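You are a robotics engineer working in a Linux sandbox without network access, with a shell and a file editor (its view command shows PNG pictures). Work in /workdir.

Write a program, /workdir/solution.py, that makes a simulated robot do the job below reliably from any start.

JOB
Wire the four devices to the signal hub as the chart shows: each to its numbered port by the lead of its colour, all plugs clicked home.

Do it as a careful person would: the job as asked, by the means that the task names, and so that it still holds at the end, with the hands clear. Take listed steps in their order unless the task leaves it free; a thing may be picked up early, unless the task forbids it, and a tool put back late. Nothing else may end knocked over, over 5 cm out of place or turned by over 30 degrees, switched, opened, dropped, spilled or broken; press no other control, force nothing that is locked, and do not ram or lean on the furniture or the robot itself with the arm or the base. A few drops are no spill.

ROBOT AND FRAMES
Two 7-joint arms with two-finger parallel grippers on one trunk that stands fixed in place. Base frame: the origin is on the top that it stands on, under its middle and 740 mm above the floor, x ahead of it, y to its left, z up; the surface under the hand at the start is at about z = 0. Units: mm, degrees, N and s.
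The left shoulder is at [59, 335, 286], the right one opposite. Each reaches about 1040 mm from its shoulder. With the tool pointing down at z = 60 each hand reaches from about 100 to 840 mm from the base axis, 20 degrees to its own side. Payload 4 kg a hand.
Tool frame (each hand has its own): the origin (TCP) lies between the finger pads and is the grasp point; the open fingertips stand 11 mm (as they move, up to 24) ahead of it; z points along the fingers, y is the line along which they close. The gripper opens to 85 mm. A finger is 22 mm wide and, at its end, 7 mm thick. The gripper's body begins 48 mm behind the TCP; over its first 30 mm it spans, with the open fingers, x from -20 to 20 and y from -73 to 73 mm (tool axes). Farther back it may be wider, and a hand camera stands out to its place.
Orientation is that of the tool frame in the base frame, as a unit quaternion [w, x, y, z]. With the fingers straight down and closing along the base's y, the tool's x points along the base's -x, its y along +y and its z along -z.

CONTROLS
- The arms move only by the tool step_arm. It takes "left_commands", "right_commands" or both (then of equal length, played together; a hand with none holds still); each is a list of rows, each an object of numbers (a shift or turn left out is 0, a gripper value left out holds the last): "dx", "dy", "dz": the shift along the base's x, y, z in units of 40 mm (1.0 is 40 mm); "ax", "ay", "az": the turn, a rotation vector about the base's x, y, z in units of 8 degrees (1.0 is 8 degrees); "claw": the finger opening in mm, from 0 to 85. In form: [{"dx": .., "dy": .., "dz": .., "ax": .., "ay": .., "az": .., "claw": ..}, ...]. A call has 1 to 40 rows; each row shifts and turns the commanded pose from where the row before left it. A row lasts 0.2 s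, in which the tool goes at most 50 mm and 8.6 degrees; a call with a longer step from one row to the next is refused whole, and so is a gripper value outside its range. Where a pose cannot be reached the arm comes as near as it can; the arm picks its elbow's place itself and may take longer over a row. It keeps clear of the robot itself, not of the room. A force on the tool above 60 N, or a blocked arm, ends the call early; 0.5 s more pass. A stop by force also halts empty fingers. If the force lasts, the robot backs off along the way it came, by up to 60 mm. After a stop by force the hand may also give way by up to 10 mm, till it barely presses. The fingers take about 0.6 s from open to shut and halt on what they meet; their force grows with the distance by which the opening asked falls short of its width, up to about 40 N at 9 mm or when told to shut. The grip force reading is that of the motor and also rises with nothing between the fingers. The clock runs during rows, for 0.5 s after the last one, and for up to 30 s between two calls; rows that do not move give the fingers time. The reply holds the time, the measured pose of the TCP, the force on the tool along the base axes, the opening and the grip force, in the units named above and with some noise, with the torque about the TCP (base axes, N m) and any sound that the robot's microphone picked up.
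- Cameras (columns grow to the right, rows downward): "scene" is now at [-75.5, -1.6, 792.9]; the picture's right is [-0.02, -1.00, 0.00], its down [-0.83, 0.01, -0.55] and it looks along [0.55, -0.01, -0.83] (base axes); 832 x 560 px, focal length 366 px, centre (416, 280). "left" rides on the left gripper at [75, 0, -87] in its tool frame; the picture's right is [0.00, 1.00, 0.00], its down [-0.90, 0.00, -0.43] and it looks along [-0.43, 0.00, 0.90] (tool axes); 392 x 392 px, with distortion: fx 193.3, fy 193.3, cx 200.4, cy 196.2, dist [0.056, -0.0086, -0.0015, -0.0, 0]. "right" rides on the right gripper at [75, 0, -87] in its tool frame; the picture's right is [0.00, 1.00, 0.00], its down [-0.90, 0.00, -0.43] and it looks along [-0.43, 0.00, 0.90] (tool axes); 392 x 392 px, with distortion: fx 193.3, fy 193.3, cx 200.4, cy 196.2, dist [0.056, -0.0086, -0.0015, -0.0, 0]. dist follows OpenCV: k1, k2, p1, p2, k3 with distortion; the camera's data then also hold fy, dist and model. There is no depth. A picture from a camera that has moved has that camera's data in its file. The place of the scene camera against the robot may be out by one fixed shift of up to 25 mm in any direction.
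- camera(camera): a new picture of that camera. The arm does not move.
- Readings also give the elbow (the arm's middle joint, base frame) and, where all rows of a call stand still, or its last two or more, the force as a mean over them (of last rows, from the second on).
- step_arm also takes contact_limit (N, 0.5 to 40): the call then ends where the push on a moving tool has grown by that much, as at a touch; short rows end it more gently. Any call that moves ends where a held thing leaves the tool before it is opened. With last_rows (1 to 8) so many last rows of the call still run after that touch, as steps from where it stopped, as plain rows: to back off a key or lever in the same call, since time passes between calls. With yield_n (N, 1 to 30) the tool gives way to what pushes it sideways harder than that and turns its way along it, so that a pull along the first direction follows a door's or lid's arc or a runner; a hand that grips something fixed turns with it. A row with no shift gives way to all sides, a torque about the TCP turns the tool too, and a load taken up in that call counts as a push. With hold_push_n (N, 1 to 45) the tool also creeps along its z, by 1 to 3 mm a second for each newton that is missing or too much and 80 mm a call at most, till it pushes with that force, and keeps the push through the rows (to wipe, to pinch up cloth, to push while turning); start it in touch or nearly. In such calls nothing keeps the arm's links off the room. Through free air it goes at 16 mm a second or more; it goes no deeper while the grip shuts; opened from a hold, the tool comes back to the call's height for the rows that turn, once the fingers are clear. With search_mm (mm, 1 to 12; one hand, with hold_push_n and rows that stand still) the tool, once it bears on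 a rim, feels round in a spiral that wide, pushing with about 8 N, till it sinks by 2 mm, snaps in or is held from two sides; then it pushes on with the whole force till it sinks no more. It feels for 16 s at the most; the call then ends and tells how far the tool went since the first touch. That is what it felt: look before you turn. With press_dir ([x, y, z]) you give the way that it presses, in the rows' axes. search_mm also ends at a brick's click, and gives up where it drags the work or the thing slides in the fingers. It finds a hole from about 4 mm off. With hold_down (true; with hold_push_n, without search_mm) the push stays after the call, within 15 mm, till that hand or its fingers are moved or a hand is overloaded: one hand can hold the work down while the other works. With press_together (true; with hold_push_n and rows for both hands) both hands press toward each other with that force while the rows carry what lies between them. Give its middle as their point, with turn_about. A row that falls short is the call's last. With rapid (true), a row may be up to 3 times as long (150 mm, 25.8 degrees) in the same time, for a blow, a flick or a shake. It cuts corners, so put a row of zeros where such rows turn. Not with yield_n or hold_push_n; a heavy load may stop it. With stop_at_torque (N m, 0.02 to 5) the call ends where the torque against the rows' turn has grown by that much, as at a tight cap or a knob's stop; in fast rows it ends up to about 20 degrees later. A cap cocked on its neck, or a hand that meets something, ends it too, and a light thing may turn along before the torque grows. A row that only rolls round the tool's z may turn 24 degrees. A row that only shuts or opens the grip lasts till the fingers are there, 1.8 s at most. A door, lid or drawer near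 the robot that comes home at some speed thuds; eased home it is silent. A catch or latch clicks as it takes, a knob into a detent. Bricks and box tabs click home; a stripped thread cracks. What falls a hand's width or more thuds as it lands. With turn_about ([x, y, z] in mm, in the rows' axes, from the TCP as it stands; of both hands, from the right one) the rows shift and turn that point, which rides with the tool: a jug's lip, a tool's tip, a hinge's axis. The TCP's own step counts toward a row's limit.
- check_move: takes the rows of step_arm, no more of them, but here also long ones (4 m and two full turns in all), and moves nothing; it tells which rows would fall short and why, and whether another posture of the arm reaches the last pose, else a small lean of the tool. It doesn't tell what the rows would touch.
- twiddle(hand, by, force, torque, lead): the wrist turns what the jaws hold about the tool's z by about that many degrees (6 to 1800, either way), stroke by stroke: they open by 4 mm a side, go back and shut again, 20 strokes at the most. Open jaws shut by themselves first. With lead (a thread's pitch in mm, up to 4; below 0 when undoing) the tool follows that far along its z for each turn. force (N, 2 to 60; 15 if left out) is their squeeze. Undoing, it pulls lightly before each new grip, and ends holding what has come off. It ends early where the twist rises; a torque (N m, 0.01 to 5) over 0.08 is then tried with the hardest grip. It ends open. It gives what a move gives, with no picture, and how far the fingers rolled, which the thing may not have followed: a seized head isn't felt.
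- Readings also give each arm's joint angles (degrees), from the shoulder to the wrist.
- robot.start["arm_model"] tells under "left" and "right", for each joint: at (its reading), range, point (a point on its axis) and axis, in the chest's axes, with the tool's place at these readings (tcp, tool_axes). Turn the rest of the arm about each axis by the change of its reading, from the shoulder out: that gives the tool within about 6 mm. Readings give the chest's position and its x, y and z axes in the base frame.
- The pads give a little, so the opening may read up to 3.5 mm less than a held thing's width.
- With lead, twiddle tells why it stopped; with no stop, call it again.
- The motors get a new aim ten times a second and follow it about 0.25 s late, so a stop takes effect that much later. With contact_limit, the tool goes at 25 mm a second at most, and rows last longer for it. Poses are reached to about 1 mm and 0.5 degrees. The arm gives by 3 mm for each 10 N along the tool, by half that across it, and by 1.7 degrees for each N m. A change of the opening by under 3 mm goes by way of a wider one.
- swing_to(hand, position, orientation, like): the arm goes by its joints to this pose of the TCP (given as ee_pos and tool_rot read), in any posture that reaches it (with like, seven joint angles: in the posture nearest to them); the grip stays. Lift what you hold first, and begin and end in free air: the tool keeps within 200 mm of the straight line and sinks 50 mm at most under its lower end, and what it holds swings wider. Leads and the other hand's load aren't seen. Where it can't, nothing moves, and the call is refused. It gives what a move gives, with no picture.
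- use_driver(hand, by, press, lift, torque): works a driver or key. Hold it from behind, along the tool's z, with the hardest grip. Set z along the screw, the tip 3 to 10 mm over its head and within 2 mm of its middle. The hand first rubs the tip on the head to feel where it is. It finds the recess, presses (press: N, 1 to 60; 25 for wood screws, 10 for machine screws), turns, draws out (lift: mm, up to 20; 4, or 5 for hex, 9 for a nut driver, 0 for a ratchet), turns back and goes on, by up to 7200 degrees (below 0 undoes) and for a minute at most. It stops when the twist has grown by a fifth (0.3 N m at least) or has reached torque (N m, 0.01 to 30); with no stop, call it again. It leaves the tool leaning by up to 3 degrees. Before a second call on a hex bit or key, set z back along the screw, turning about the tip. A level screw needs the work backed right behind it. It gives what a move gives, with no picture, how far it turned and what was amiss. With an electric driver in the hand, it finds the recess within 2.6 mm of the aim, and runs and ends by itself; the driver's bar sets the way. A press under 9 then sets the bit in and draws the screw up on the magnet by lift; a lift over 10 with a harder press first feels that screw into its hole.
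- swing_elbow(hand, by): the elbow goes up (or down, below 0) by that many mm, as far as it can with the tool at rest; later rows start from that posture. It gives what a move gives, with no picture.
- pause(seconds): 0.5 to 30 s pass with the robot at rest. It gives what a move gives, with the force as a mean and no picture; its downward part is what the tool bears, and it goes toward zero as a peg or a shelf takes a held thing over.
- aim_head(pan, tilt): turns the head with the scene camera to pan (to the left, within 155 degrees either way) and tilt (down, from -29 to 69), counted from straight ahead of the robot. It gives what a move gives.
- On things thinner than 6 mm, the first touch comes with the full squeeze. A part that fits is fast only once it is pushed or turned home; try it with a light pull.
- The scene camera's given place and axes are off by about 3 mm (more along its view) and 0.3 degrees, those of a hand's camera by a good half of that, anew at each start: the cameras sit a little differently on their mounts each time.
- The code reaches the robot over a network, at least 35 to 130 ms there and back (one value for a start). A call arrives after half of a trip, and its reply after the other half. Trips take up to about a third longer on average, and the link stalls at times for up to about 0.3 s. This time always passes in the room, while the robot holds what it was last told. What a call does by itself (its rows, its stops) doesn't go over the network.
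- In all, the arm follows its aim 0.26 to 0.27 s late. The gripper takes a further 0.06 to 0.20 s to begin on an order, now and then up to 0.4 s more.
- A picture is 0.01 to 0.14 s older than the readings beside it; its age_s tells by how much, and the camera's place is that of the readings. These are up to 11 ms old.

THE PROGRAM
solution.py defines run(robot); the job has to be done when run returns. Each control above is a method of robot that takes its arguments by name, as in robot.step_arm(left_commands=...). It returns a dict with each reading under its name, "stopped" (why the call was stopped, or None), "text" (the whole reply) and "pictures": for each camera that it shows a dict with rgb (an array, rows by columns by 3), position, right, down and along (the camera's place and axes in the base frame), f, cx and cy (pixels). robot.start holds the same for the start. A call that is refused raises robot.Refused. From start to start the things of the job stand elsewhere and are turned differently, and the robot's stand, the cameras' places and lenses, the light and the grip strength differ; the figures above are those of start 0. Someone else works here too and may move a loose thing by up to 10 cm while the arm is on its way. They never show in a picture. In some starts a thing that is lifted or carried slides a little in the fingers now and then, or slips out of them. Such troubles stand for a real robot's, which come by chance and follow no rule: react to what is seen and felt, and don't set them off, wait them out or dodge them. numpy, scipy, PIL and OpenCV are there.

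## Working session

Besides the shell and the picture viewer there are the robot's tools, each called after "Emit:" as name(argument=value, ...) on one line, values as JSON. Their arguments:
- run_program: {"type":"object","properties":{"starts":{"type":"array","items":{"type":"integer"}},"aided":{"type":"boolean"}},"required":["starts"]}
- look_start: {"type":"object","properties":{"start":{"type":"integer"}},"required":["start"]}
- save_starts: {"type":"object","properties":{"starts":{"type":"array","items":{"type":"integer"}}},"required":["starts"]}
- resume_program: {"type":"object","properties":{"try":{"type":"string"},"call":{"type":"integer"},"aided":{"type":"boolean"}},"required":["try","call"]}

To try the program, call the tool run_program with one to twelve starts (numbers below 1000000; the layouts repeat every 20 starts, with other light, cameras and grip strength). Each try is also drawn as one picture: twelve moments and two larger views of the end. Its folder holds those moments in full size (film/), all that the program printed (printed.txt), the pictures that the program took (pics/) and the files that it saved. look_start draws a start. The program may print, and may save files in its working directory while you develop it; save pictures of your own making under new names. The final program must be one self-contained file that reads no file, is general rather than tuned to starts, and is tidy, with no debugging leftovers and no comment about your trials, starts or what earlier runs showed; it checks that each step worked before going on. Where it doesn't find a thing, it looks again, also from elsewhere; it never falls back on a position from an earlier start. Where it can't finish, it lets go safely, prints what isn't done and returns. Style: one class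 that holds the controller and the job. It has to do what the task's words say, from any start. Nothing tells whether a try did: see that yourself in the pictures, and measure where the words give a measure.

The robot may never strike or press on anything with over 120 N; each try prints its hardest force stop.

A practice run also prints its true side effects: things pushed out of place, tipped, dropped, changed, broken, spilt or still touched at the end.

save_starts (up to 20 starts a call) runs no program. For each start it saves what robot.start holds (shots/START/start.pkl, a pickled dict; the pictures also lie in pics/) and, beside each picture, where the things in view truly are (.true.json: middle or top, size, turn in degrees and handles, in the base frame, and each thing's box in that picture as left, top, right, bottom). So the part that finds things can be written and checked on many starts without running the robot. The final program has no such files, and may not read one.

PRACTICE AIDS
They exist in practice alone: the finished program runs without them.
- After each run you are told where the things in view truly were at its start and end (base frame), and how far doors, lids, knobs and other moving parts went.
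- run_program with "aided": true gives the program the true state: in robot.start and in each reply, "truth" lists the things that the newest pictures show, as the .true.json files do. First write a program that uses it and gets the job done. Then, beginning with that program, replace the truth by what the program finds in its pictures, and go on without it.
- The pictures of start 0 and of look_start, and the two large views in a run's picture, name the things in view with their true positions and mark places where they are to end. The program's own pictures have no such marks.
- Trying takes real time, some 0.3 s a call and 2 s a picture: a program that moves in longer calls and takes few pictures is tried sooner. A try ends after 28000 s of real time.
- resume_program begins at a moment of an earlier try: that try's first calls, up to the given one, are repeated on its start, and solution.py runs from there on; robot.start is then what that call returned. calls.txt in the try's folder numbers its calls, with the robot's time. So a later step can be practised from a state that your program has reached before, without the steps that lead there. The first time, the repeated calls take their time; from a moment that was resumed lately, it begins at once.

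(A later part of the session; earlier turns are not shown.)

```bash
cd /workdir/dev && ls -la && cat build.sh harness.py t2.py && wc -l p*.py && cat p0_head.py p1_motion.py
```

```text
total 276
drwxr-xr-x 4 agent agent  4096 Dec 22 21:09 .
drwxr-xr-x 9 agent agent  4096 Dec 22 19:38 ..
drwxr-xr-x 2 agent agent  4096 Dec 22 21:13 __pycache__
-rw-r--r-- 1 agent agent  2236 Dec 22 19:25 base.py
-rwxr-xr-x 1 agent agent   239 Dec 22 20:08 build.sh
-rw-r--r-- 1 agent agent   797 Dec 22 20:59 chartview.py
-rw-r--r-- 1 agent agent 65564 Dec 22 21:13 core.py
-rw-r--r-- 1 agent agent 67218 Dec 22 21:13 core_dbg.py
-rw-r--r-- 1 agent agent   592 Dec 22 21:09 evalchart.py
-rw-r--r-- 1 agent agent  1221 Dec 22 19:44 evalplug.py
-rw-r--r-- 1 agent agent  1369 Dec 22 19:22 geo.py
-rw-r--r-- 1 agent agent  3026 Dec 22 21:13 harness.py
-rw-r--r-- 1 agent agent   556 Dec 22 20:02 layouts.py
-rw-r--r-- 1 agent agent   842 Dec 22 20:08 offline.py
drwxr-xr-x 2 agent agent  4096 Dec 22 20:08 old
-rw-r--r-- 1 agent agent  6862 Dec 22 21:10 p0_head.py
-rw-r--r-- 1 agent agent  6709 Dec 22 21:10 p1_motion.py
-rw-r--r-- 1 agent agent 11155 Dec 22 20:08 p2_survey.py
-rw-r--r-- 1 agent agent  5034 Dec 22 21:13 p3_chart.py
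-rw-r--r-- 1 agent agent 11865 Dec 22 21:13 p4_plugs.py
-rw-r--r-- 1 agent agent 15028 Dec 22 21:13 p5_plan.py
-rw-r--r-- 1 agent agent 10565 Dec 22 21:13 p6_job.py
-rw-r--r-- 1 agent agent  1130 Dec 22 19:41 sheet.py
-rw-r--r-- 1 agent agent   862 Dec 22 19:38 t1.py
-rw-r--r-- 1 agent agent   251 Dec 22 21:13 t2.py
#!/bin/bash
cd /workdir; cat dev/p[0-9]_*.py > dev/core_dbg.py; grep -v -E '^\s*(for p in plugs: )?dbg\(' dev/core_dbg.py > dev/core.py
cat dev/core_dbg.py dev/harness.py dev/$1 > solution.py; python3 -m py_compile solution.py dev/core.py


import pickle, traceback, time
_dbg=open('dbg.txt','w')
def dbg(*a):
    print(*a,file=_dbg); _dbg.flush()
class Logged:
    def __init__(s, robot):
        s._r = robot; s.log = []; s.start = robot.start; s.Refused = robot.Refused; s.last = robot.start; s.truth = robot.start.get('truth'); s.n = 0; s.job=None; s.truths=[]; s.t0=time.time(); s.c0=time.process_time()
    def __getattr__(s, name):
        f = getattr(s._r, name)
        def call(**kw):
            import sys
            r = f(**kw); s.n += 1
            names=[]; fr=sys._getframe(1)
            while fr and len(names)<4:
                if fr.f_code.co_name in ('run','wire','next_step'): break
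                if fr.f_code.co_name not in ('picture','send','call','<listcomp>','move','look_from'): names.append(fr.f_code.co_name)
                fr=fr.f_back
            who = '/'.join(names)
            if 'truth' in r:
                if name=='camera': s.truths=(r['truth'] or [])+(s.truth or [])
                s.truth = r['truth']
            if name == 'camera':
                d = dict(r['pictures'][kw['camera']]); d['cam'] = d['hand'] = kw['camera']; d['tag'] = who; d['truth'] = r.get('truth'); d['call']=s.n
                d['read'] = {k: v for k, v in s.last.items() if k not in ('pictures', 'truth', 'text', 'arm_model')}
                j=s.job
                if j is not None: d['job']=pickle.loads(pickle.dumps({k:v for k,v in j.__dict__.items() if k in('origin','yaw','mount','sockets','seated','wiring','hand','widths','shifts')}))
                dbg(f'  [pic {len(s.log)}] #{s.n} {who}', r.get('heard') or '')
                s.log.append(d)
            elif name != 'check_move':
                s.last = r
                h = kw.get('hand') or ('left' if 'left_commands' in kw else 'right')
                p=np.array(r[h+'_ee_pos']); j=s.job
                if j is not None and j.origin is not None: p=j.local(p)
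                dbg(f"  #{s.n} t{r['time']:.0f} {name[:5]} {h[0]} {who[:36]} p{np.round(p).astype(int).tolist()} q{np.round(r[h+'_joint angles']).astype(int).tolist()} F{r[h+'_contact_force']} g{r[h+'_finger_gap']}", r.get('heard') or '', (r['stopped'] or '')[:110].replace('the force on the tool changed by as much as was asked; the commanded pose now','CONTACT'))
            return r
        return call
    def save(s):
        dbg('real',round(time.time()-s.t0),'cpu',round(time.process_time()-s.c0))
        for d in s.log: d['rgb'] = cv2.imencode('.png', d['rgb'])[1]
        pickle.dump(s.log, open('log.pkl', 'wb'))
np.set_printoptions(precision=1,suppress=True,linewidth=200)
def vs_truth(pl,T):
    c=[t for t in T or [] if t['name']==pl.colour+' plug']
    if not c: return None
    t=min(c,key=lambda t:np.linalg.norm(pl.p+7.5*pl.axis-t['centre']))
    e=pl.p+7.5*pl.axis-t['centre']; s=np.cross(UP,pl.axis)
    return np.array([e@pl.axis,e@s,e[2],(bearing(pl.axis)-t.get('yaw',0))%180-90,90-t.get('tilt',0)])
def held_truth(j,held):
    return vs_truth(j.in_base(held,j.measured()),j.robot.truth)
def run(robot):
    r=Logged(robot); j=HubWiring(r); r.job=j
    try: j.run(); print(len(j.seated),'seated',len(j.misses),'misses',j.shifts)
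    except Exception: dbg(traceback.format_exc()); print(traceback.format_exc()[-400:])
    finally: r.save()
  160 p0_head.py
  138 p1_motion.py
  185 p2_survey.py
   81 p3_chart.py
  196 p4_plugs.py
  251 p5_plan.py
  214 p6_job.py
 1225 total
"""Wire four devices to a signal hub as the chart behind them shows.

Lengths are mm, angles degrees, forces N. Besides the base frame there is a bench frame: its
origin lies on the table under the middle of the hub's ports, n points out of the sockets,
u runs along the row (to the right for one who faces the sockets) and z points up.
"""
import itertools
from collections import namedtuple

import cv2
import numpy as np
from scipy import ndimage
from scipy.optimize import least_squares, linear_sum_assignment
from scipy.spatial.transform import Rotation

HANDS = ("left", "right")
UP = np.array([0.0, 0.0, 1.0])

# The robot.
SHOULDERS = {"left": np.array([60.0, 330.0, 286.0]), "right": np.array([60.0, -330.0, 286.0])}
UPPER_ARM, FOREARM, WRIST_TO_TCP = 421.0, 314.5, 310.0
CAMERA_IN_TOOL = np.array([75.0, 0.0, -87.0])
CAMERA_TILT = 25.4
FINGERTIP = 23.7            # ahead of the TCP, with the fingers nearly shut
PARK_Z = 400.0
TRAVEL_Z = 310.0            # the tool clears the chart and the light tower here
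CARRY_Z = 95.0              # a carried plug clears the wired leads here

# The parts.
SOCKET_Z, PORT_PITCH = 45.0, 45.0
HUES = {"red": 0.0, "yellow": 49.0, "green": 146.0, "blue": 223.0}
# A plug's pieces as (place along its axis, radius) at both ends; 0 is the coloured body's middle.
BODY = ((-12.0, 7.5), (12.0, 7.5))
BOOT = ((-20.5, 2.9), (-12.0, 4.8))
STUB = ((-26.0, 2.2), (-20.5, 2.2))
COLLAR = ((12.0, 8.0), (22.0, 8.0))
NOSE = ((22.0, 4.5), (34.0, 4.5))
PLUG_RADIUS, SEATED_N, TIP = 8.0, 22.0, 34.0
CABLE_RADIUS, CABLE_LENGTH = 2.25, 430.0

# A tool pose in the base frame. yaw is where the camera's side of the hand points, lean tips
# the hand toward that side, and roll tips it about the level line through the fingers.
Pose = namedtuple("Pose", "p yaw lean roll", defaults=(0.0,))
# A plug: the middle of its body, the way its nose points, and how well a picture bears that out.
Plug = namedtuple("Plug", "colour p axis match", defaults=(0.0,))
# A way to pick a plug up, and where it is then to be: in a socket or, with none, on the table.
Pick = namedtuple("Pick", "cost hand pose opening plug goal socket")


class Unfinished(Exception):
    """The job cannot go on."""


def wrap(angle):
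    return (angle + 180.0) % 360.0 - 180.0


def unit(v):
    return v / np.linalg.norm(v, axis=-1, keepdims=True)


def heading(yaw):
    return np.array([np.cos(np.radians(yaw)), np.sin(np.radians(yaw)), 0.0])


def bearing(v):
    return float(np.degrees(np.arctan2(v[1], v[0])))


def tool_axes(pose):
    """The tool's x, y and z as the columns of a matrix."""
    turn = Rotation.from_euler("ZXY", [pose.yaw, pose.roll, pose.lean], degrees=True)
    return turn.as_matrix() * [1.0, -1.0, -1.0]


def project(pic, points):
    """Pixels of points of the base frame; NaN for those out of the lens's field."""
    offset = np.asarray(points, float) - pic["position"]
    depth = offset @ pic["along"]
    depth = np.where(depth > 1.0, depth, np.nan)
    x, y = offset @ pic["right"] / depth, offset @ pic["down"] / depth
    k1, k2, p1, p2, k3 = pic.get("dist", np.zeros(5))
    r = x * x + y * y
    gain = np.where(r < 3.0, 1 + r * (k1 + r * (k2 + r * k3)), np.nan)
    x, y = (x * gain + 2 * p1 * x * y + p2 * (r + 2 * x * x),
            y * gain + p1 * (r + 2 * y * y) + 2 * p2 * x * y)
    return np.stack([x * pic["f"] + pic["cx"], y * pic.get("fy", pic["f"]) + pic["cy"]], -1)


def sight_lines(pic, pixels):
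    """Unit vectors from the camera through the pixels."""
    pixels = np.asarray(pixels, float)
    lens = np.array([[pic["f"], 0, pic["cx"]], [0, pic.get("fy", pic["f"]), pic["cy"]], [0, 0, 1]])
    flat = cv2.undistortPoints(pixels.reshape(-1, 1, 2), lens, pic.get("dist", np.zeros(5)))
    flat = flat.reshape(pixels.shape)
    return unit(flat[..., :1] * pic["right"] + flat[..., 1:] * pic["down"] + pic["along"])


def at_height(pic, pixels, z):
    """Where the sight lines through the pixels reach the height z."""
    lines = sight_lines(pic, pixels)
    return pic["position"] + lines * (z - pic["position"][2]) / lines[..., 2:]


def plane_grid(origin, right, down, width, height, step):
    """Points of a plane, laid out like a picture that is centred on origin."""
    a, b = np.meshgrid(np.arange(-width / 2, width / 2, step), np.arange(-height / 2, height / 2, step))
    return origin + a[..., None] * right + b[..., None] * down


def sample(pic, image, grid):
    """What image, which has the pixels of pic, shows at a grid of points; 0 outside it."""
    pixels = np.nan_to_num(project(pic, grid), nan=-9.0).astype(np.float32)
    return cv2.remap(image, pixels[..., 0], pixels[..., 1], cv2.INTER_LINEAR)


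def disc(radius):
    size = 2 * int(round(radius)) + 1
    return cv2.getStructuringElement(cv2.MORPH_ELLIPSE, (size, size))


def pointing(yaw, pitch):
    return heading(yaw) * np.cos(np.radians(pitch)) + UP * np.sin(np.radians(pitch))


def pitch_of(axis):
    return float(np.degrees(np.arcsin(axis[2])))


def outline_distance(pic, plug, piece, pixels):
    """How many pixels each of pixels lies outside the outline of a piece of a plug."""
    side = unit(np.cross(UP, plug.axis))
    angles = np.radians(np.arange(0, 360, 15))[:, None]
    circle = np.cos(angles) * side + np.sin(angles) * np.cross(plug.axis, side)
    rim = project(pic, np.vstack([plug.p + place * plug.axis + radius * circle for place, radius in piece]))
    if np.isnan(rim).any():
        return np.full(len(pixels), 99.0)
    hull = rim[cv2.convexHull(rim.astype(np.float32), returnPoints=False)[:, 0]]
    edges = unit(np.roll(hull, -1, 0) - hull)
    outward = np.column_stack([edges[:, 1], -edges[:, 0]])
    return (pixels @ outward.T - (hull * outward).sum(1)).max(1)


class HubWiring:
    """Drives the robot and does the job."""

    def __init__(self, robot):
        self.robot = robot
        self.state = robot.start
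        self.mount = {hand: np.zeros(6) for hand in HANDS}  # how each hand camera really sits
        self.hand = None                                    # the hand that is out over the bench
        self.origin, self.yaw = None, None                  # the bench frame
        self.sockets = []                                   # the hub's four, then the devices'
        self.widths = []                                    # (u, half width) of the hub, then the devices
        self.wiring = {}                                    # colour: the numbers of its two sockets
        self.seated = {}                                    # number of a socket: the colour in it
        self.sounds = ""                                    # what was heard since it was last cleared
        self.misses = []                                    # plugs as they lay when a pick failed
        self.shifts = dict.fromkeys(HUES, 0)                # how often each lead was laid elsewhere

    # ------------------------------------------------------------------ frames and reach

    def bench(self, n, u, z):
        return self.origin + n * heading(self.yaw) + u * heading(self.yaw + 90) + z * UP

    def local(self, points):
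        """n, u and z of points of the base frame."""
        return (points - self.origin) @ np.column_stack([heading(self.yaw), heading(self.yaw + 90), UP])

    @staticmethod
    def posture(hand, pose):
        """For the elbow-up posture: the degrees left to the nearest limit, and the last joint's turn."""
        axes = tool_axes(pose)
        wrist = pose.p - WRIST_TO_TCP * axes[:, 2] - SHOULDERS[hand]
        reach, azimuth = np.linalg.norm(wrist), bearing(wrist)
        cosine = (reach ** 2 - UPPER_ARM ** 2 - FOREARM ** 2) / (2 * UPPER_ARM * FOREARM)
        if abs(cosine) >= 1:
            return -20.0 * abs(cosine), wrap(pose.yaw - azimuth)
        elbow = np.degrees(np.arccos(cosine))
        shoulder = np.degrees(np.arccos(wrist[2] / reach)
                              - np.arcsin(FOREARM * np.sin(np.radians(elbow)) / reach))
        forearm = Rotation.from_euler("ZY", [azimuth, shoulder + elbow], degrees=True).as_matrix()
        joints = forearm.T @ axes * [-1.0, -1.0, 1.0]
        bend = np.degrees(np.arccos(np.clip(joints[2, 2], -1, 1)))
        twist = bearing(joints[:, 2])
        turn = -np.degrees(np.arctan2(joints[2, 1], -joints[2, 0]))
        room = min(elbow - 14, 143 - elbow, 76 - shoulder, 115 - bend, bend - 8,
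                   (100 - abs(twist)) / 2, (170 - abs(turn)) / 2, (np.hypot(*wrist[:2]) - 170) / 5)
        return room, turn

    def route(self, hand, poses, stride=40.0):
        """Small steps through the poses, turning the way that keeps the wrist within its range."""
        steps = []
        for a, b in zip(poses, poses[1:]):
            wanted = self.posture(hand, b)[1] - self.posture(hand, a)[1]
            turn = wanted + wrap(b.yaw - a.yaw - wanted)
            angle = np.hypot(turn, b.lean - a.lean) + abs(b.roll - a.roll)
            count = int(np.ceil(max(np.linalg.norm(b.p - a.p) / stride, angle / 7.5, 1.0)))
            steps += [Pose(a.p + t * (b.p - a.p), a.yaw + t * turn, a.lean + t * (b.lean - a.lean),
                           a.roll + t * (b.roll - a.roll)) for t in np.arange(1, count + 1) / count]
        return steps

    def room(self, hand, poses):
        """The degrees left to the nearest joint limit along a way through the poses."""
        return min(self.posture(hand, step)[0] for step in [poses[0]] + self.route(hand, poses))

    # ------------------------------------------------------------------ moving

    def call(self, control, **arguments):
        reply = getattr(self.robot, control)(**arguments)
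        self.sounds += f" {reply.get('heard') or ''}"
        if control != "camera":
            self.state = reply
        return reply

    def measured(self):
        w, x, y, z = self.state[self.hand + "_tool_rot"]
        axes = Rotation.from_quat([x, y, z, w]).as_matrix() * [1.0, -1.0, -1.0]
        yaw, roll, lean = Rotation.from_matrix(axes).as_euler("ZXY", degrees=True)
        return Pose(np.array(self.state[self.hand + "_ee_pos"]), yaw, lean, roll)

    def gap(self):
        return self.state[self.hand + "_finger_gap"]

    def send(self, rows, **options):
        self.call("step_arm", **{self.hand + "_commands": rows}, **options)

    def off(self, pose):
        """How far the hand is from a pose; a degree counts as a millimetre."""
        now = self.measured()
        askew = Rotation.from_matrix(tool_axes(now) @ tool_axes(pose).T).magnitude()
        return max(np.linalg.norm(now.p - pose.p), np.degrees(askew))

    def move(self, *poses, claw=None, stride=40.0, **options):
        """Take the hand in use through the poses. True if it got to the last one."""
        last = self.measured()
        rows = []
        for step in self.route(self.hand, [last, *poses], stride):
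            shift = (step.p - last.p) / 40.0
            turn = Rotation.from_matrix(tool_axes(step) @ tool_axes(last).T).as_rotvec(degrees=True) / 8.0
            rows.append(dict(zip(("dx", "dy", "dz", "ax", "ay", "az"), map(float, (*shift, *turn)))))
            last = step
        if claw is not None:
            rows[0]["claw"] = claw
        rows.append({})
        for first in range(0, len(rows), 40):
            self.send(rows[first:first + 40], **options)
            if self.state["stopped"]:
                return False
        return self.off(last) < 7

    def settle(self, pose):
        """Take up what is left of the way to a pose that the hand has nearly reached."""
        for _ in range(2):
            if self.off(pose) > 0.8:
                self.move(pose, stride=10)

    def grip(self, opening):
        self.send([{"claw": opening}, {}])

    @staticmethod
    def raised(pose, z):
        return pose._replace(p=pose.p + max(z - pose.p[2], 0) * UP)

    @staticmethod
    def backed_off(pose, distance):
        return pose._replace(p=pose.p - distance * tool_axes(pose)[:, 2])

    def high_over(self, hand, pose):
        """The upright pose at travelling height over a pose, or as near to that as the arm reaches."""
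        high = self.raised(pose, TRAVEL_Z)._replace(lean=0.0, roll=0.0)
        inward = unit((SHOULDERS[hand] - high.p) * [1, 1, 0])
        trials = [high._replace(p=high.p + shift * inward) for shift in range(0, 200, 15)]
        return next((trial for trial in trials if self.room(hand, [trial]) > 6), high)

    def park(self):
        """Bring the hand in use up and aside, in the elbow-up posture."""
        if not self.hand:
            return
        now = self.measured()
        self.move(self.raised(now, 170), self.high_over(self.hand, self.raised(now, PARK_Z - 30)))
        yaw = 35 * np.sign(SHOULDERS[self.hand][1])
        place = SHOULDERS[self.hand] * [1, 1, 0] + 380 * heading(yaw) + PARK_Z * UP
        x, y, z, w = Rotation.from_matrix(tool_axes(Pose(place, yaw, 0.0))).as_quat()
        self.call("swing_to", hand=self.hand, position=place.tolist(), orientation=[w, x, y, z],
                  like=[-35, 10, 0, 90, 0, 80, 0])
        self.hand = None

    def go(self, hand, *poses, claw):
        """Bring an empty hand through poses above the bench; the other hand makes way."""
        way = []
        if hand != self.hand:
            self.park()
            self.hand = hand
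            way = [self.high_over(hand, poses[0])]
        elif self.widths and self.swept_clearance(hand, [self.measured(), poses[0]], 85) < 8:
            way = [self.high_over(hand, self.measured()), self.high_over(hand, poses[0])]
        return self.move(*way, *poses, claw=claw)
```

```bash
cd /workdir/dev && cat p4_plugs.py
```

```text
    # ------------------------------------------------------------------ finding plugs

    def analyse(self, pic, close_up=False):
        """The picture with how much each pixel has each lead's colour, and with the pixels that count.

        The fixtures, two of which have a lead's colour, don't count, except behind a plug in the hand.
        """
        rgb = pic["rgb"].astype(np.float32) + 1.0
        patch = plane_grid(self.bench(130, 0, 0), heading(self.yaw + 90), heading(self.yaw), 900, 240, 6.0)
        table = sample(pic, rgb, patch).reshape(-1, 3)
        table = table[(table.min(1) > 50) & (table.min(1) > 0.6 * table.max(1))]
        white = np.median(table, 0) if len(table) > 30 else np.array([162.0, 150.0, 132.0])
        hue, saturation, value = cv2.split(cv2.cvtColor(rgb / white.astype(np.float32), cv2.COLOR_RGB2HSV))
        pale, dark = (0.3, 0.04) if close_up else (0.15, 0.14)
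        strength = np.clip((saturation - pale) / 0.33, 0, 1) * np.clip((value - dark) / (0.6 * dark), 0, 1)
        colours = {name: strength * np.clip((30 - abs(wrap(hue - own))) / 8, 0, 1) for name, own in HUES.items()}
        hidden = np.zeros(hue.shape, np.uint8)
        for u, half in [] if close_up else self.widths:
            corners = project(pic, np.array([self.bench(n, u + side * (half + 1), z) for n in (0.5, -30, -70)
                                             for side in (-1, 0, 1) for z in (0, 40, 84)]))
            corners = corners[~np.isnan(corners[:, 0])]
            if len(corners) > 2:
                cv2.fillConvexPoly(hidden, cv2.convexHull(np.round(corners).astype(np.int32)), 1)
        return dict(pic, colours=colours, open=((hidden == 0) & (value > 1.15 * dark)).astype(np.float32))

    @staticmethod
    def fit_plug(pics, plug, moves, spreads):
        """Shift and turn a plug till its outline fits the pictures.

        moves gives the plug for a vector of numbers, and spreads the size that each is likely to have.
        """
        views = []
        for pic in pics:
            centre = project(pic, plug.p)
            scale = pic["f"] / max((plug.p - pic["position"]) @ pic["along"], 40.0)
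            if not (0 < centre[0] < 392 and 0 < centre[1] < 392):
                continue
            low, high = np.clip([centre - 35 * scale, centre + 35 * scale], 0, 391).astype(int)
            pixels = np.mgrid[low[0]:high[0] + 1, low[1]:high[1] + 1].reshape(2, -1).T
            near = np.min([outline_distance(pic, plug, piece, pixels) for piece in (BODY, BOOT, COLLAR)], 0)
            pixels = pixels[near < 5 * scale + 1.5]
            at = (pixels[:, 1], pixels[:, 0])
            others = np.max([image[at] for name, image in pic["colours"].items() if name != plug.colour], 0)
            if pic["open"][at].mean() > 0.45:
                views.append((pic, pixels, pic["colours"][plug.colour][at],
                              pic["open"][at] * (1 - 0.8 * others), scale))
        if not views:
            return plug._replace(match=0.0)

        def drawn(pic, pixels, trial, bleed):
            def cover(*pieces):
                distance = np.min([outline_distance(pic, trial, piece, pixels) for piece in pieces], 0)
                return np.clip(0.5 + (bleed - distance) / 1.8, 0, 1)
            if (pic["position"] - trial.p) @ trial.axis > BODY[1][0]:
                return np.minimum(cover(BODY, BOOT, STUB), np.clip(1 + bleed / 0.9 - cover(COLLAR), 0, 1))
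            return cover(BODY, BOOT, STUB)

        def misfit(values):
            trial = moves(values[:-1])
            return np.concatenate([(drawn(pic, pixels, trial, values[-1]) - seen) * weight * 2.5 / max(scale, 1.0)
                                   for pic, pixels, seen, weight, scale in views] + [values / spreads])

        def slopes(values):
            here = misfit(values)
            return np.column_stack([(misfit(values + 0.15 * one) - here) / 0.15 for one in np.eye(len(values))])

        spreads = np.append(spreads, 2.0)   # the last number is how far the colour bleeds past the outline
        values = least_squares(misfit, np.zeros(len(spreads)), slopes, x_scale=spreads, max_nfev=12, xtol=3e-3).x
        plug = moves(values[:-1])
        shared = either = 0.0
        for pic, pixels, seen, weight, _ in views:
            model = drawn(pic, pixels, plug, np.clip(values[-1], -0.7, 1.0))
            shared += (np.minimum(model, seen) * weight).sum()
            either += (np.maximum(model, seen) * weight).sum() + 0.3 * (model * (1 - weight)).sum()
        return plug._replace(match=shared / max(either, 1.0))

    def fit_level(self, pics, plug):
        """Fit a plug's place and heading; its height and pitch stay."""
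        def moves(v):
            return plug._replace(p=plug.p + [v[0], v[1], 0],
                                 axis=pointing(bearing(plug.axis) + v[2], pitch_of(plug.axis)))
        return self.fit_plug(pics, plug, moves, [8.0, 8.0, 25.0])

    def fit_free(self, pics, plug):
        def moves(v):
            return plug._replace(p=plug.p + v[:3],
                                 axis=pointing(bearing(plug.axis) + v[3], pitch_of(plug.axis) + v[4]))
        return self.fit_plug(pics, plug, moves, [8.0, 8.0, 4.0, 25.0, 8.0])

    @staticmethod
    def front_edge(pic, plug):
        """How far ahead of its place in plug the body's front edge shows, seen from above; None if no body shows."""
        side = unit(np.cross(UP, plug.axis))
        strip = plane_grid(plug.p + 6.8 * np.cross(plug.axis, side), side, -plug.axis, 9, 48, 0.25)
        own = sample(pic, pic["colours"][plug.colour], strip).mean(1)
        any_lead = sample(pic, np.max(list(pic["colours"].values()), 0), strip).mean(1)
        labels, count = ndimage.label(any_lead > 0.55)
        for k in range(1, count + 1):
            run = np.flatnonzero((labels == k) & (own > 0.55))
            if len(run) > 55:
                return 24 - run[0] / 4 - BODY[1][0]
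        return None

    @staticmethod
    def guess_plugs(pic, colour, middle):
        """The likeliest ways in which a plug may lie about middle."""
        image = pic["colours"][colour] * pic["open"]
        yaws = np.arange(0, 360, 10)
        # Along the axis the body, the boot and the cable have the colour; beside and ahead there is none.
        probes = np.array([(-9, 0, 1), (9, 0, 1), (-9, 5, 0.5), (-9, -5, 0.5), (9, 5, 0.5), (9, -5, 0.5),
                           (-16, 0, 1), (-20, 0, 1), (-25, 0, 0.7), (19, 0, -1), (25, 0, -1),
                           (0, 13, -0.4), (0, -13, -0.4), (-20, 9, -0.4), (-20, -9, -0.4)])
        shifts = plane_grid(np.array([1.0, 1, 0]), heading(0), heading(90), 10, 10, 2.0).reshape(-1, 3)
        scores = np.array([sample(pic, image, middle + shifts[:, None] + probes[:, :1] * heading(yaw)
                                  + probes[:, 1:2] * heading(yaw + 90)) @ probes[:, 2] for yaw in yaws])
        best = scores.max(1)
        first = best.argmax()
        second = np.where(abs(wrap(yaws - yaws[first])) > 60, best, -99).argmax()
        return [Plug(colour, middle + shifts[scores[k].argmax()], heading(yaws[k]))
                for k in (first, second) if best[k] > best[first] - 1.5]

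    def thick_spots(self, pic, colour):
        """Places on the table where a picture shows more of a colour than a cable's width."""
        grid = plane_grid(self.bench(150, 0, PLUG_RADIUS), heading(self.yaw + 90), heading(self.yaw), 1100, 440, 1.0)
        mask = (sample(pic, pic["colours"][colour] * pic["open"], grid) > 0.5).astype(np.uint8)
        mask = cv2.morphologyEx(cv2.morphologyEx(mask, cv2.MORPH_CLOSE, disc(1)), cv2.MORPH_OPEN, disc(5))
        labels, count = ndimage.label(mask)
        parts = [grid[labels == k] for k in range(1, count + 1)]
        spots = [part.mean(0) for part in parts if 90 < len(part) < 1600]
        return [spot for spot in spots if (abs(project(pic, spot) - 196) < 188).all()]

    def fit_loose(self, pics, pic, colour, spot):
        """The plug that pic shows at spot: flat on the table, unless the pictures clearly show it higher."""
        guesses = [self.fit_level([pic], guess) for guess in self.guess_plugs(pic, colour, spot)]
        seen = max(guesses, key=lambda plug: plug.match)
        flat = self.fit_level(pics, seen)
        if flat.match > 0.85 or seen.match < 0.5:
            return flat
        line = seen.p - pic["position"]
        points = seen.p + np.arange(0, 70, 2.0)[:, None, None] * line / line[2]
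        body = points + np.arange(-9, 10, 3.0)[:, None] * seen.axis
        agreement = sum(sample(view, view["colours"][colour] * view["open"], body).mean(1) for view in pics)
        best = np.argmax(ndimage.uniform_filter1d(agreement, 7) - 0.004 * np.arange(len(points)))
        high = self.fit_free(pics, seen._replace(p=points[best, 0]))
        return high if high.match > flat.match + 0.05 and high.p[2] > PLUG_RADIUS else flat

    def loose_plugs(self, pics):
        """The plugs that the pictures show lying loose."""
        plugs = []
        for colour in self.wiring:
            seated = [plug for plug in self.seated_plugs() if plug.colour == colour]
            found = []
            for pic in pics if len(seated) < 2 else []:
                for spot in self.thick_spots(pic, colour):
                    known = seated + [plug for plug in found if plug.match > 0.8]
                    if all(outline_distance(pic, plug, BODY, project(pic, [spot]))[0] > 2 for plug in known):
                        found.append(self.fit_loose(pics, pic, colour, spot))
            kept = []
            for plug in sorted(found, key=lambda plug: -plug.match):
                if plug.match > 0.5 and all(np.linalg.norm(plug.p - other.p) > 13 for other in kept + seated):
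                    kept.append(plug)
            plugs += kept[:2 - len(seated)]
        return plugs

    def look_over_table(self, attempt):
        """Pictures of the whole table from above; each attempt takes them from other places."""
        n, spread, turn = ((120, 130, 0), (70, 190, 20), (170, 80, -20))[attempt % 3]
        side = 1 if self.hand and self.local(self.measured().p)[1] > 0 else -1
        pics = [self.look_from([self.view_pose(self.bench(n, u, 0), self.yaw + turn + more, lean, 290, 10)
                                for more in (0, 25, -25, 45, -45) for lean in (5, -5, 15)])
                for u in (side * spread, -side * spread)]
        return [self.analyse(pic) for pic in pics if pic is not None]

    def check_sockets(self, attempt):
        """Look at all sockets from above and note which hold their plug. Returns the plugs that stand out."""
        turn = (0, 20, -20)[attempt % 3]
        places = [self.u_of(socket) for socket in range(8)]
        middles = [np.mean([u for u in places if np.sign(round(u / 200)) == side]) for side in (-1, 0, 1)]
        if self.hand and self.local(self.measured().p)[1] > 0:
            middles.reverse()
        pics = [self.look_from([self.view_pose(self.bench(SEATED_N, u, SOCKET_Z), self.yaw + turn + more, 0, 300, 15)
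                                for more in (0, 30, -30)]) for u in middles]
        pics = [self.analyse(pic, close_up=True) for pic in pics if pic is not None]
        proud = []
        for colour, ends in self.wiring.items() if pics else []:
            for socket in ends:
                home = self.in_socket(colour, socket)
                edge = self.front_edge(min(pics, key=lambda pic: np.linalg.norm(pic["position"] - home.p)), home)
                dbg('   socket', socket, colour, edge)
                self.seated.pop(socket, None)
                if edge is not None and abs(edge) < 1.7:
                    self.seated[socket] = colour
                elif edge is not None and -11 < edge < 0:
                    proud.append((home._replace(p=home.p + edge * home.axis), socket))
        return proud
```

```bash
cd /workdir/dev && cat p5_plan.py
```

```text
    # ------------------------------------------------------------------ planning a pick

    @staticmethod
    def hand_shape(opening):
        """Points on the outside of a hand and its camera, in the tool frame."""
        half = opening / 2
        sections = [(FINGERTIP, 11, half + 7), (12, 11, half + 8), (0, 11, half + 10), (-12, 12, half + 13),
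                    (-19, 14, half + 25), (-26, 14, half + 33), (-40, 14, half + 38), (-55, 20, 61),
                    (-70, 20, 67), (-85, 20, 56)]
        points = [(a * x, b * y, z) for z, x, y in sections for a in (-1, 0, 1) for b in (-1, -0.7, 0.7, 1)]
        points += [(radius * np.cos(a), radius * np.sin(a), z) for a in np.radians(np.arange(0, 360, 30))
                   for z, radius in ((-80, 38), (-110, 39), (-140, 42), (-170, 47), (-210, 47))]
        points += itertools.product((58, 92), (-17, 17), (-78, -115))
        points += itertools.product((45, 75), (-45, 0, 45), (-150, -180))
        return np.array(points, float)

    def clearance(self, poses, opening, plugs=()):
        """How far the hand, in any of the poses, keeps from the fixtures and from these plugs."""
        shape = self.hand_shape(opening)
        points = np.vstack([shape @ tool_axes(pose).T + pose.p for pose in poses])
        local = self.local(points)
        boxes = [((-80, -self.widths[0][1], 0), (0, self.widths[0][1], 90))]
        for u, half in self.widths[1:]:
            boxes += [((-80, u - half, 0), (0, u + half, 138)), ((-55, u - 23, 0), (-8, u + 23, 225))]
        gaps = []
        for low, high in boxes:
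            outside = np.maximum(low - local, local - high)
            gaps.append((np.linalg.norm(np.maximum(outside, 0), axis=1) + np.minimum(outside.max(1), 0)).min())
        for plug in plugs:
            along = np.clip((points - plug.p) @ plug.axis, -12, 26)
            gaps.append(np.linalg.norm(points - plug.p - along[:, None] * plug.axis, axis=1).min() - PLUG_RADIUS)
        return min(gaps)

    def swept_clearance(self, hand, poses, opening):
        return self.clearance(self.route(hand, poses), opening)

    def in_socket(self, colour, socket):
        return Plug(colour, self.sockets[socket] + SEATED_N * heading(self.yaw), -heading(self.yaw))

    def seated_plugs(self):
        return [self.in_socket(colour, socket) for socket, colour in self.seated.items()]

    @staticmethod
    def in_tool(plug, pose):
        axes = tool_axes(pose)
        return plug._replace(p=(plug.p - pose.p) @ axes, axis=plug.axis @ axes)

    @staticmethod
    def in_base(held, pose):
        axes = tool_axes(pose)
        return held._replace(p=pose.p + axes @ held.p, axis=axes @ held.axis)

    @staticmethod
    def grasp_pose(plug, lean=20, roll=0, opening=32, along=0, skew=0):
        """The pose with the plug's axis as deep between the pads as the table allows, and that depth."""
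        pose = Pose(plug.p + along * plug.axis, bearing(-plug.axis) + skew, lean, roll)
        axes = tool_axes(pose)
        corner = 11 * abs(axes[2, 0]) + (opening / 2 + 7) * abs(axes[2, 1])
        depth = min((pose.p[2] - 1.3 - corner) / -axes[2, 2], 9.0)
        return pose._replace(p=pose.p - (FINGERTIP - depth) * axes[:, 2]), depth

    def gripped(self, plug, pose):
        """The plug in the tool's frame, once the closing pads have centred it and turned it into line."""
        held = self.in_tool(plug._replace(axis=pointing(pose.yaw + 180, pitch_of(plug.axis))), pose)
        return held._replace(p=held.p * [1, 0, 1], axis=unit(held.axis * [1, 0, 1]))

    @staticmethod
    def holding_at(held, goal, back=0.0, up=0.0):
        """The pose that has the held plug at goal, or so far back along its axis and up from there."""
        pose = Pose(goal.p - back * goal.axis + up * UP, bearing(-goal.axis), pitch_of(held.axis))
        return pose._replace(p=pose.p - tool_axes(pose) @ held.p)

    def carry_way(self, grasp, held, goal, socket):
        """The poses from a grasp to a place in front of the socket or, with none, above goal."""
        back = 0.0 if socket is None else 36.0
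        over = self.holding_at(held, goal, back, CARRY_Z - goal.p[2])
        end = self.holding_at(held, goal, 0, 20) if socket is None else self.holding_at(held, goal, 24)
        drawn = self.backed_off(grasp, 30)
        out = 85 + 0.8 * max(abs(wrap(grasp.yaw - self.yaw)) - 90, 0) - self.local(drawn.p)[0]
        lifted = self.raised(drawn._replace(p=drawn.p + max(out, 0) * heading(self.yaw), roll=0.0), over.p[2])
        return [drawn, lifted, over, end]

    @staticmethod
    def cable_in_way(pics, colour, pose, opening):
        """The largest share of the fingers' way down that cables may take up, at any height."""
        if not pics:
            return 0.0
        x, y, z = np.meshgrid(np.arange(-11, 12, 2.0), np.linspace(-1, 1, 23) * (opening / 2 + 7),
                              FINGERTIP - np.arange(0, 64, 2.5), indexing="ij")
        points = (np.stack([x, y, z], -1) @ tool_axes(pose).T + pose.p).reshape(-1, z.shape[2], 3)
        beside = (abs(y) > 13).reshape(points.shape[:2]) & (points[..., 2] < 9)
        sights = [sample(pic, pic["open"], points) for pic in pics]
        taken = []
        for name in HUES:
            shares = [np.where(sight > 0.5, sample(pic, pic["colours"][name], points), 1.0)
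                      for pic, sight in zip(pics, sights)]
            taken.append(np.min(shares, 0) * (beside if name == colour else 1.0))
        return float((np.max(taken, 0) * (np.max(sights, 0) > 0.5)).mean(0).max())

    def grasps(self, plug, for_socket):
        """The ways to grasp a plug as (cost, pose, opening), the plainest first."""
        leans = (20, 14, 27, 34, 40) + (() if for_socket else (5, -8))
        styles = [(roll, opening, along, 0) for roll in (0, 7, -7, 14, -14) for opening in (32, 25)
                  for along in (0, -5, 6)]
        styles += [(roll, 25 + abs(skew) / 2, 2, skew) for roll in (0, 7, -7) for skew in (15, -15, 30, -30, 45, -45)]
        options = []
        for lean, (roll, opening, along, skew) in itertools.product(leans, styles):
            pose, depth = self.grasp_pose(plug, lean, roll, opening, along, skew)
            if depth > 0.5 - 3.0 * np.sin(np.radians(lean)):
                options.append((abs(lean - 20) / 10 + abs(roll) / 6 + max(32 - opening, 0) / 14 + abs(along) / 8
                                + abs(skew) / 15, pose, opening))
        return sorted(options, key=lambda option: option[0])

    def plan_pick(self, plug, goal, socket, others, pics, hands=HANDS):
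        """The best way to take a plug to goal, or None."""
        others = others + self.seated_plugs()
        best, limit = None, np.inf
        for cost, pose, opening in self.grasps(plug, socket is not None):
            if cost >= limit:
                break
            gap = self.clearance([self.backed_off(pose, back) for back in (0, 15, 40, 70)], opening, others)
            cost += max(7 - gap, 0) ** 2 / 10
            if gap < 0 or cost >= limit:
                continue
            cost += 25 * self.cable_in_way(pics, plug.colour, pose, opening)
            held = self.gripped(plug, pose)
            home = self.holding_at(held, goal)
            if cost >= limit or self.clearance([home], 30) < 2:
                continue
            way = [pose, *self.carry_way(pose, held, goal, socket), home]
            for hand in hands:
                room = self.room(hand, [self.backed_off(pose, 70), *way])
                total = cost + max(14 - room, 0) / 4 + 0.7 * (hand != self.hand)
                if room > 0 and total < limit and self.swept_clearance(hand, way, 16) > 0:
                    best, limit = Pick(total, hand, pose, opening, plug, goal, socket), total
        return best

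    def free_spot(self, colour, u, others, pics):
        """A clear place near u where a plug can lie facing the row, within the reach of a hand."""
        spots = []
        for n, aside, turn in itertools.product((105, 135, 75, 165), (0, 15, -15, 35, -35, 70, -70), (0, 30, -30)):
            spot = Plug(colour, self.bench(n, u + aside, PLUG_RADIUS), -heading(self.yaw + turn))
            pose, _ = self.grasp_pose(spot)
            room = max(self.room(hand, [pose]) for hand in HANDS)
            gap = self.clearance([pose], 32, others + self.seated_plugs())
            spots.append((abs(n - 105) / 30 + abs(aside) / 15 + abs(turn) / 20 + max(14 - room, 0) / 3
                          + max(12 - gap, 0) / 2 + 25 * self.cable_in_way(pics, colour, pose, 32), spot))
        return min(spots, key=lambda option: option[0])[1]

    # ------------------------------------------------------------------ choosing what to do next

    def u_of(self, socket):
        return self.local(self.sockets[socket])[1]

    def overhang(self, sockets, point):
        """From 0 to 1: how much a lead that is plugged into these one or two sockets will hang over a point."""
        low, high = min(map(self.u_of, sockets)), max(map(self.u_of, sockets))
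        apex = (75 + np.sqrt(max((CABLE_LENGTH - 80) ** 2 - (high - low) ** 2, 0)) / 2, (low + high) / 2)
        corners = np.array([(20, low), (75, low), apex, (75, high), (20, high)])
        arch = np.vstack([np.linspace(a, b, 20) for a, b in zip(corners, corners[1:])])
        place = self.local(point)[:2]
        near = np.exp(-(np.linalg.norm(arch - place, axis=1).min() / 38) ** 2)
        return max(near, 0.25 * (low < place[1] < high))

    def choices(self, plug, others):
        """What may be done with a loose plug: (drawback, socket, None) or (drawback, None, u to lay it at).

        The leads go into the devices first, the outer ones before the inner, and into the hub last. Free
        plugs are laid beside their devices, so that no lead is strung over a plug that is still to be taken.
        """
        device, port = self.wiring[plug.colour]
        mates = [other for other in others if other.colour == plug.colour]
        strangers = [other.p for other in others if other.colour != plug.colour]
        empty = [self.sockets[k] + 60 * heading(self.yaw) for k in range(8) if k not in (device, port, *self.seated)]
        options, bound_for = [], device
        for socket, other_end in ((device, port), (port, device)):
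            if socket in self.seated:
                bound_for = other_end
                continue
            span = self.u_of(other_end) - self.u_of(socket)
            strung = [socket, other_end] if other_end in self.seated else [socket]
            drawback = 8 * sum(self.overhang(strung, point) for point in strangers)
            if other_end in self.seated:
                drawback += 3 * sum(self.overhang(strung, point) for point in empty)
            else:
                looped = any(np.cross(plug.axis, mate.p - plug.p)[2] * span > 0 for mate in mates)
                drawback += looped * abs(span) / 25 + (300 - abs(self.u_of(socket))) / 30
                bound_for = other_end if looped else bound_for
            options.append((drawback, socket, None))

        def exposure(point):
            return max([self.overhang(ends, point) for colour, ends in self.wiring.items()
                        if colour != plug.colour and not all(end in self.seated for end in ends)] + [0])
        shifts = self.shifts[plug.colour]
        lane = self.u_of(device) + 55 * np.sign(self.u_of(port) - self.u_of(device))
        if device in self.seated and exposure(self.bench(105, lane, 0)) < 0.2 < exposure(plug.p) and shifts < 2:
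            return options + [(1.0 + 3.0 * shifts, None, lane)]
        halfway = (self.local(plug.p)[1] + self.u_of(bound_for)) / 2
        return options + [(10.0 + 5.0 * shifts, None, halfway)]

    def misses_of(self, plug):
        return sum(miss.colour == plug.colour and np.linalg.norm(miss.p - plug.p) < 15 for miss in self.misses)

    def next_pick(self, plugs, pics):
        """The best thing to do next with any of the loose plugs, or None."""
        options = []
        for plug in plugs:
            others = [other for other in plugs if other is not plug]
            doubt = 10 * max(0.8 - plug.match, 0) + 4.0 * self.misses_of(plug)
            if self.misses_of(plug) < 3:
                options += [(drawback + doubt, plug, others, socket, u)
                            for drawback, socket, u in self.choices(plug, others)]
        best = None
        for drawback, plug, others, socket, u in sorted(options, key=lambda option: option[0]):
            if best and drawback >= best.cost:
                break
            goal = (self.free_spot(plug.colour, u, others, pics) if socket is None
                    else self.in_socket(plug.colour, socket))
            pick = self.plan_pick(plug, goal, socket, others, pics)
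            dbg('   option', plug.colour, np.round(self.local(plug.p)), socket, u and round(u), round(drawback, 1), pick and round(pick.cost, 1))
            if pick and (best is None or pick.cost + drawback < best.cost):
                best = pick._replace(cost=pick.cost + drawback)
        return best

    def cable_grasp(self, colour, plugs, pics):
        """The hand and pose that take a lead by cable that lies on the table, near its loose plug; or None."""
        def share(points):
            sights = np.array([sample(pic, pic["open"], points) > 0.5 for pic in pics])
            values = np.array([sample(pic, pic["colours"][colour], points) for pic in pics])
            return (values * sights).sum(0) / np.maximum(sights.sum(0), 2)
        grid = plane_grid(self.bench(145, 0, CABLE_RADIUS), heading(self.yaw + 90), heading(self.yaw), 840, 250, 1.0)
        ridge = cv2.GaussianBlur(share(grid), (0, 0), 1.5)
        own = [plug.p for plug in plugs if plug.colour == colour]
        plugs = plugs + self.seated_plugs()
        yaws = np.arange(0, 180, 6)
        rays = np.array([np.outer(np.arange(-14, 15, 2), heading(yaw)) for yaw in yaws])
        options = []
        for point in grid[(ridge == cv2.dilate(ridge, disc(4))) & (ridge > 0.4)]:
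            support = share(point + rays).mean(1)
            if support.max() < 0.5 or any(np.linalg.norm(point - plug.p) < 38 for plug in plugs):
                continue
            far = min([np.linalg.norm(point - place) for place in own] or [self.local(point)[0]])
            for flip, lean in itertools.product((0, 180), (0, 10)):
                pose = Pose(point, yaws[support.argmax()] + flip, lean)
                pose = self.backed_off(pose, FINGERTIP - CABLE_RADIUS + 11 * np.sin(np.radians(lean)))
                gap = self.clearance([pose, self.backed_off(pose, 40)], 24, plugs)
                cost = far / 30 + lean / 10 + 3 * (1 - support.max()) + 25 * self.cable_in_way(pics, colour, pose, 24)
                options += [(cost + 0.7 * (hand != self.hand), hand, pose) for hand in HANDS
                            if gap > 3 and self.room(hand, [self.raised(pose, 170), pose]) > 8]
        return min(options, key=lambda option: option[0])[1:] if options else None
```

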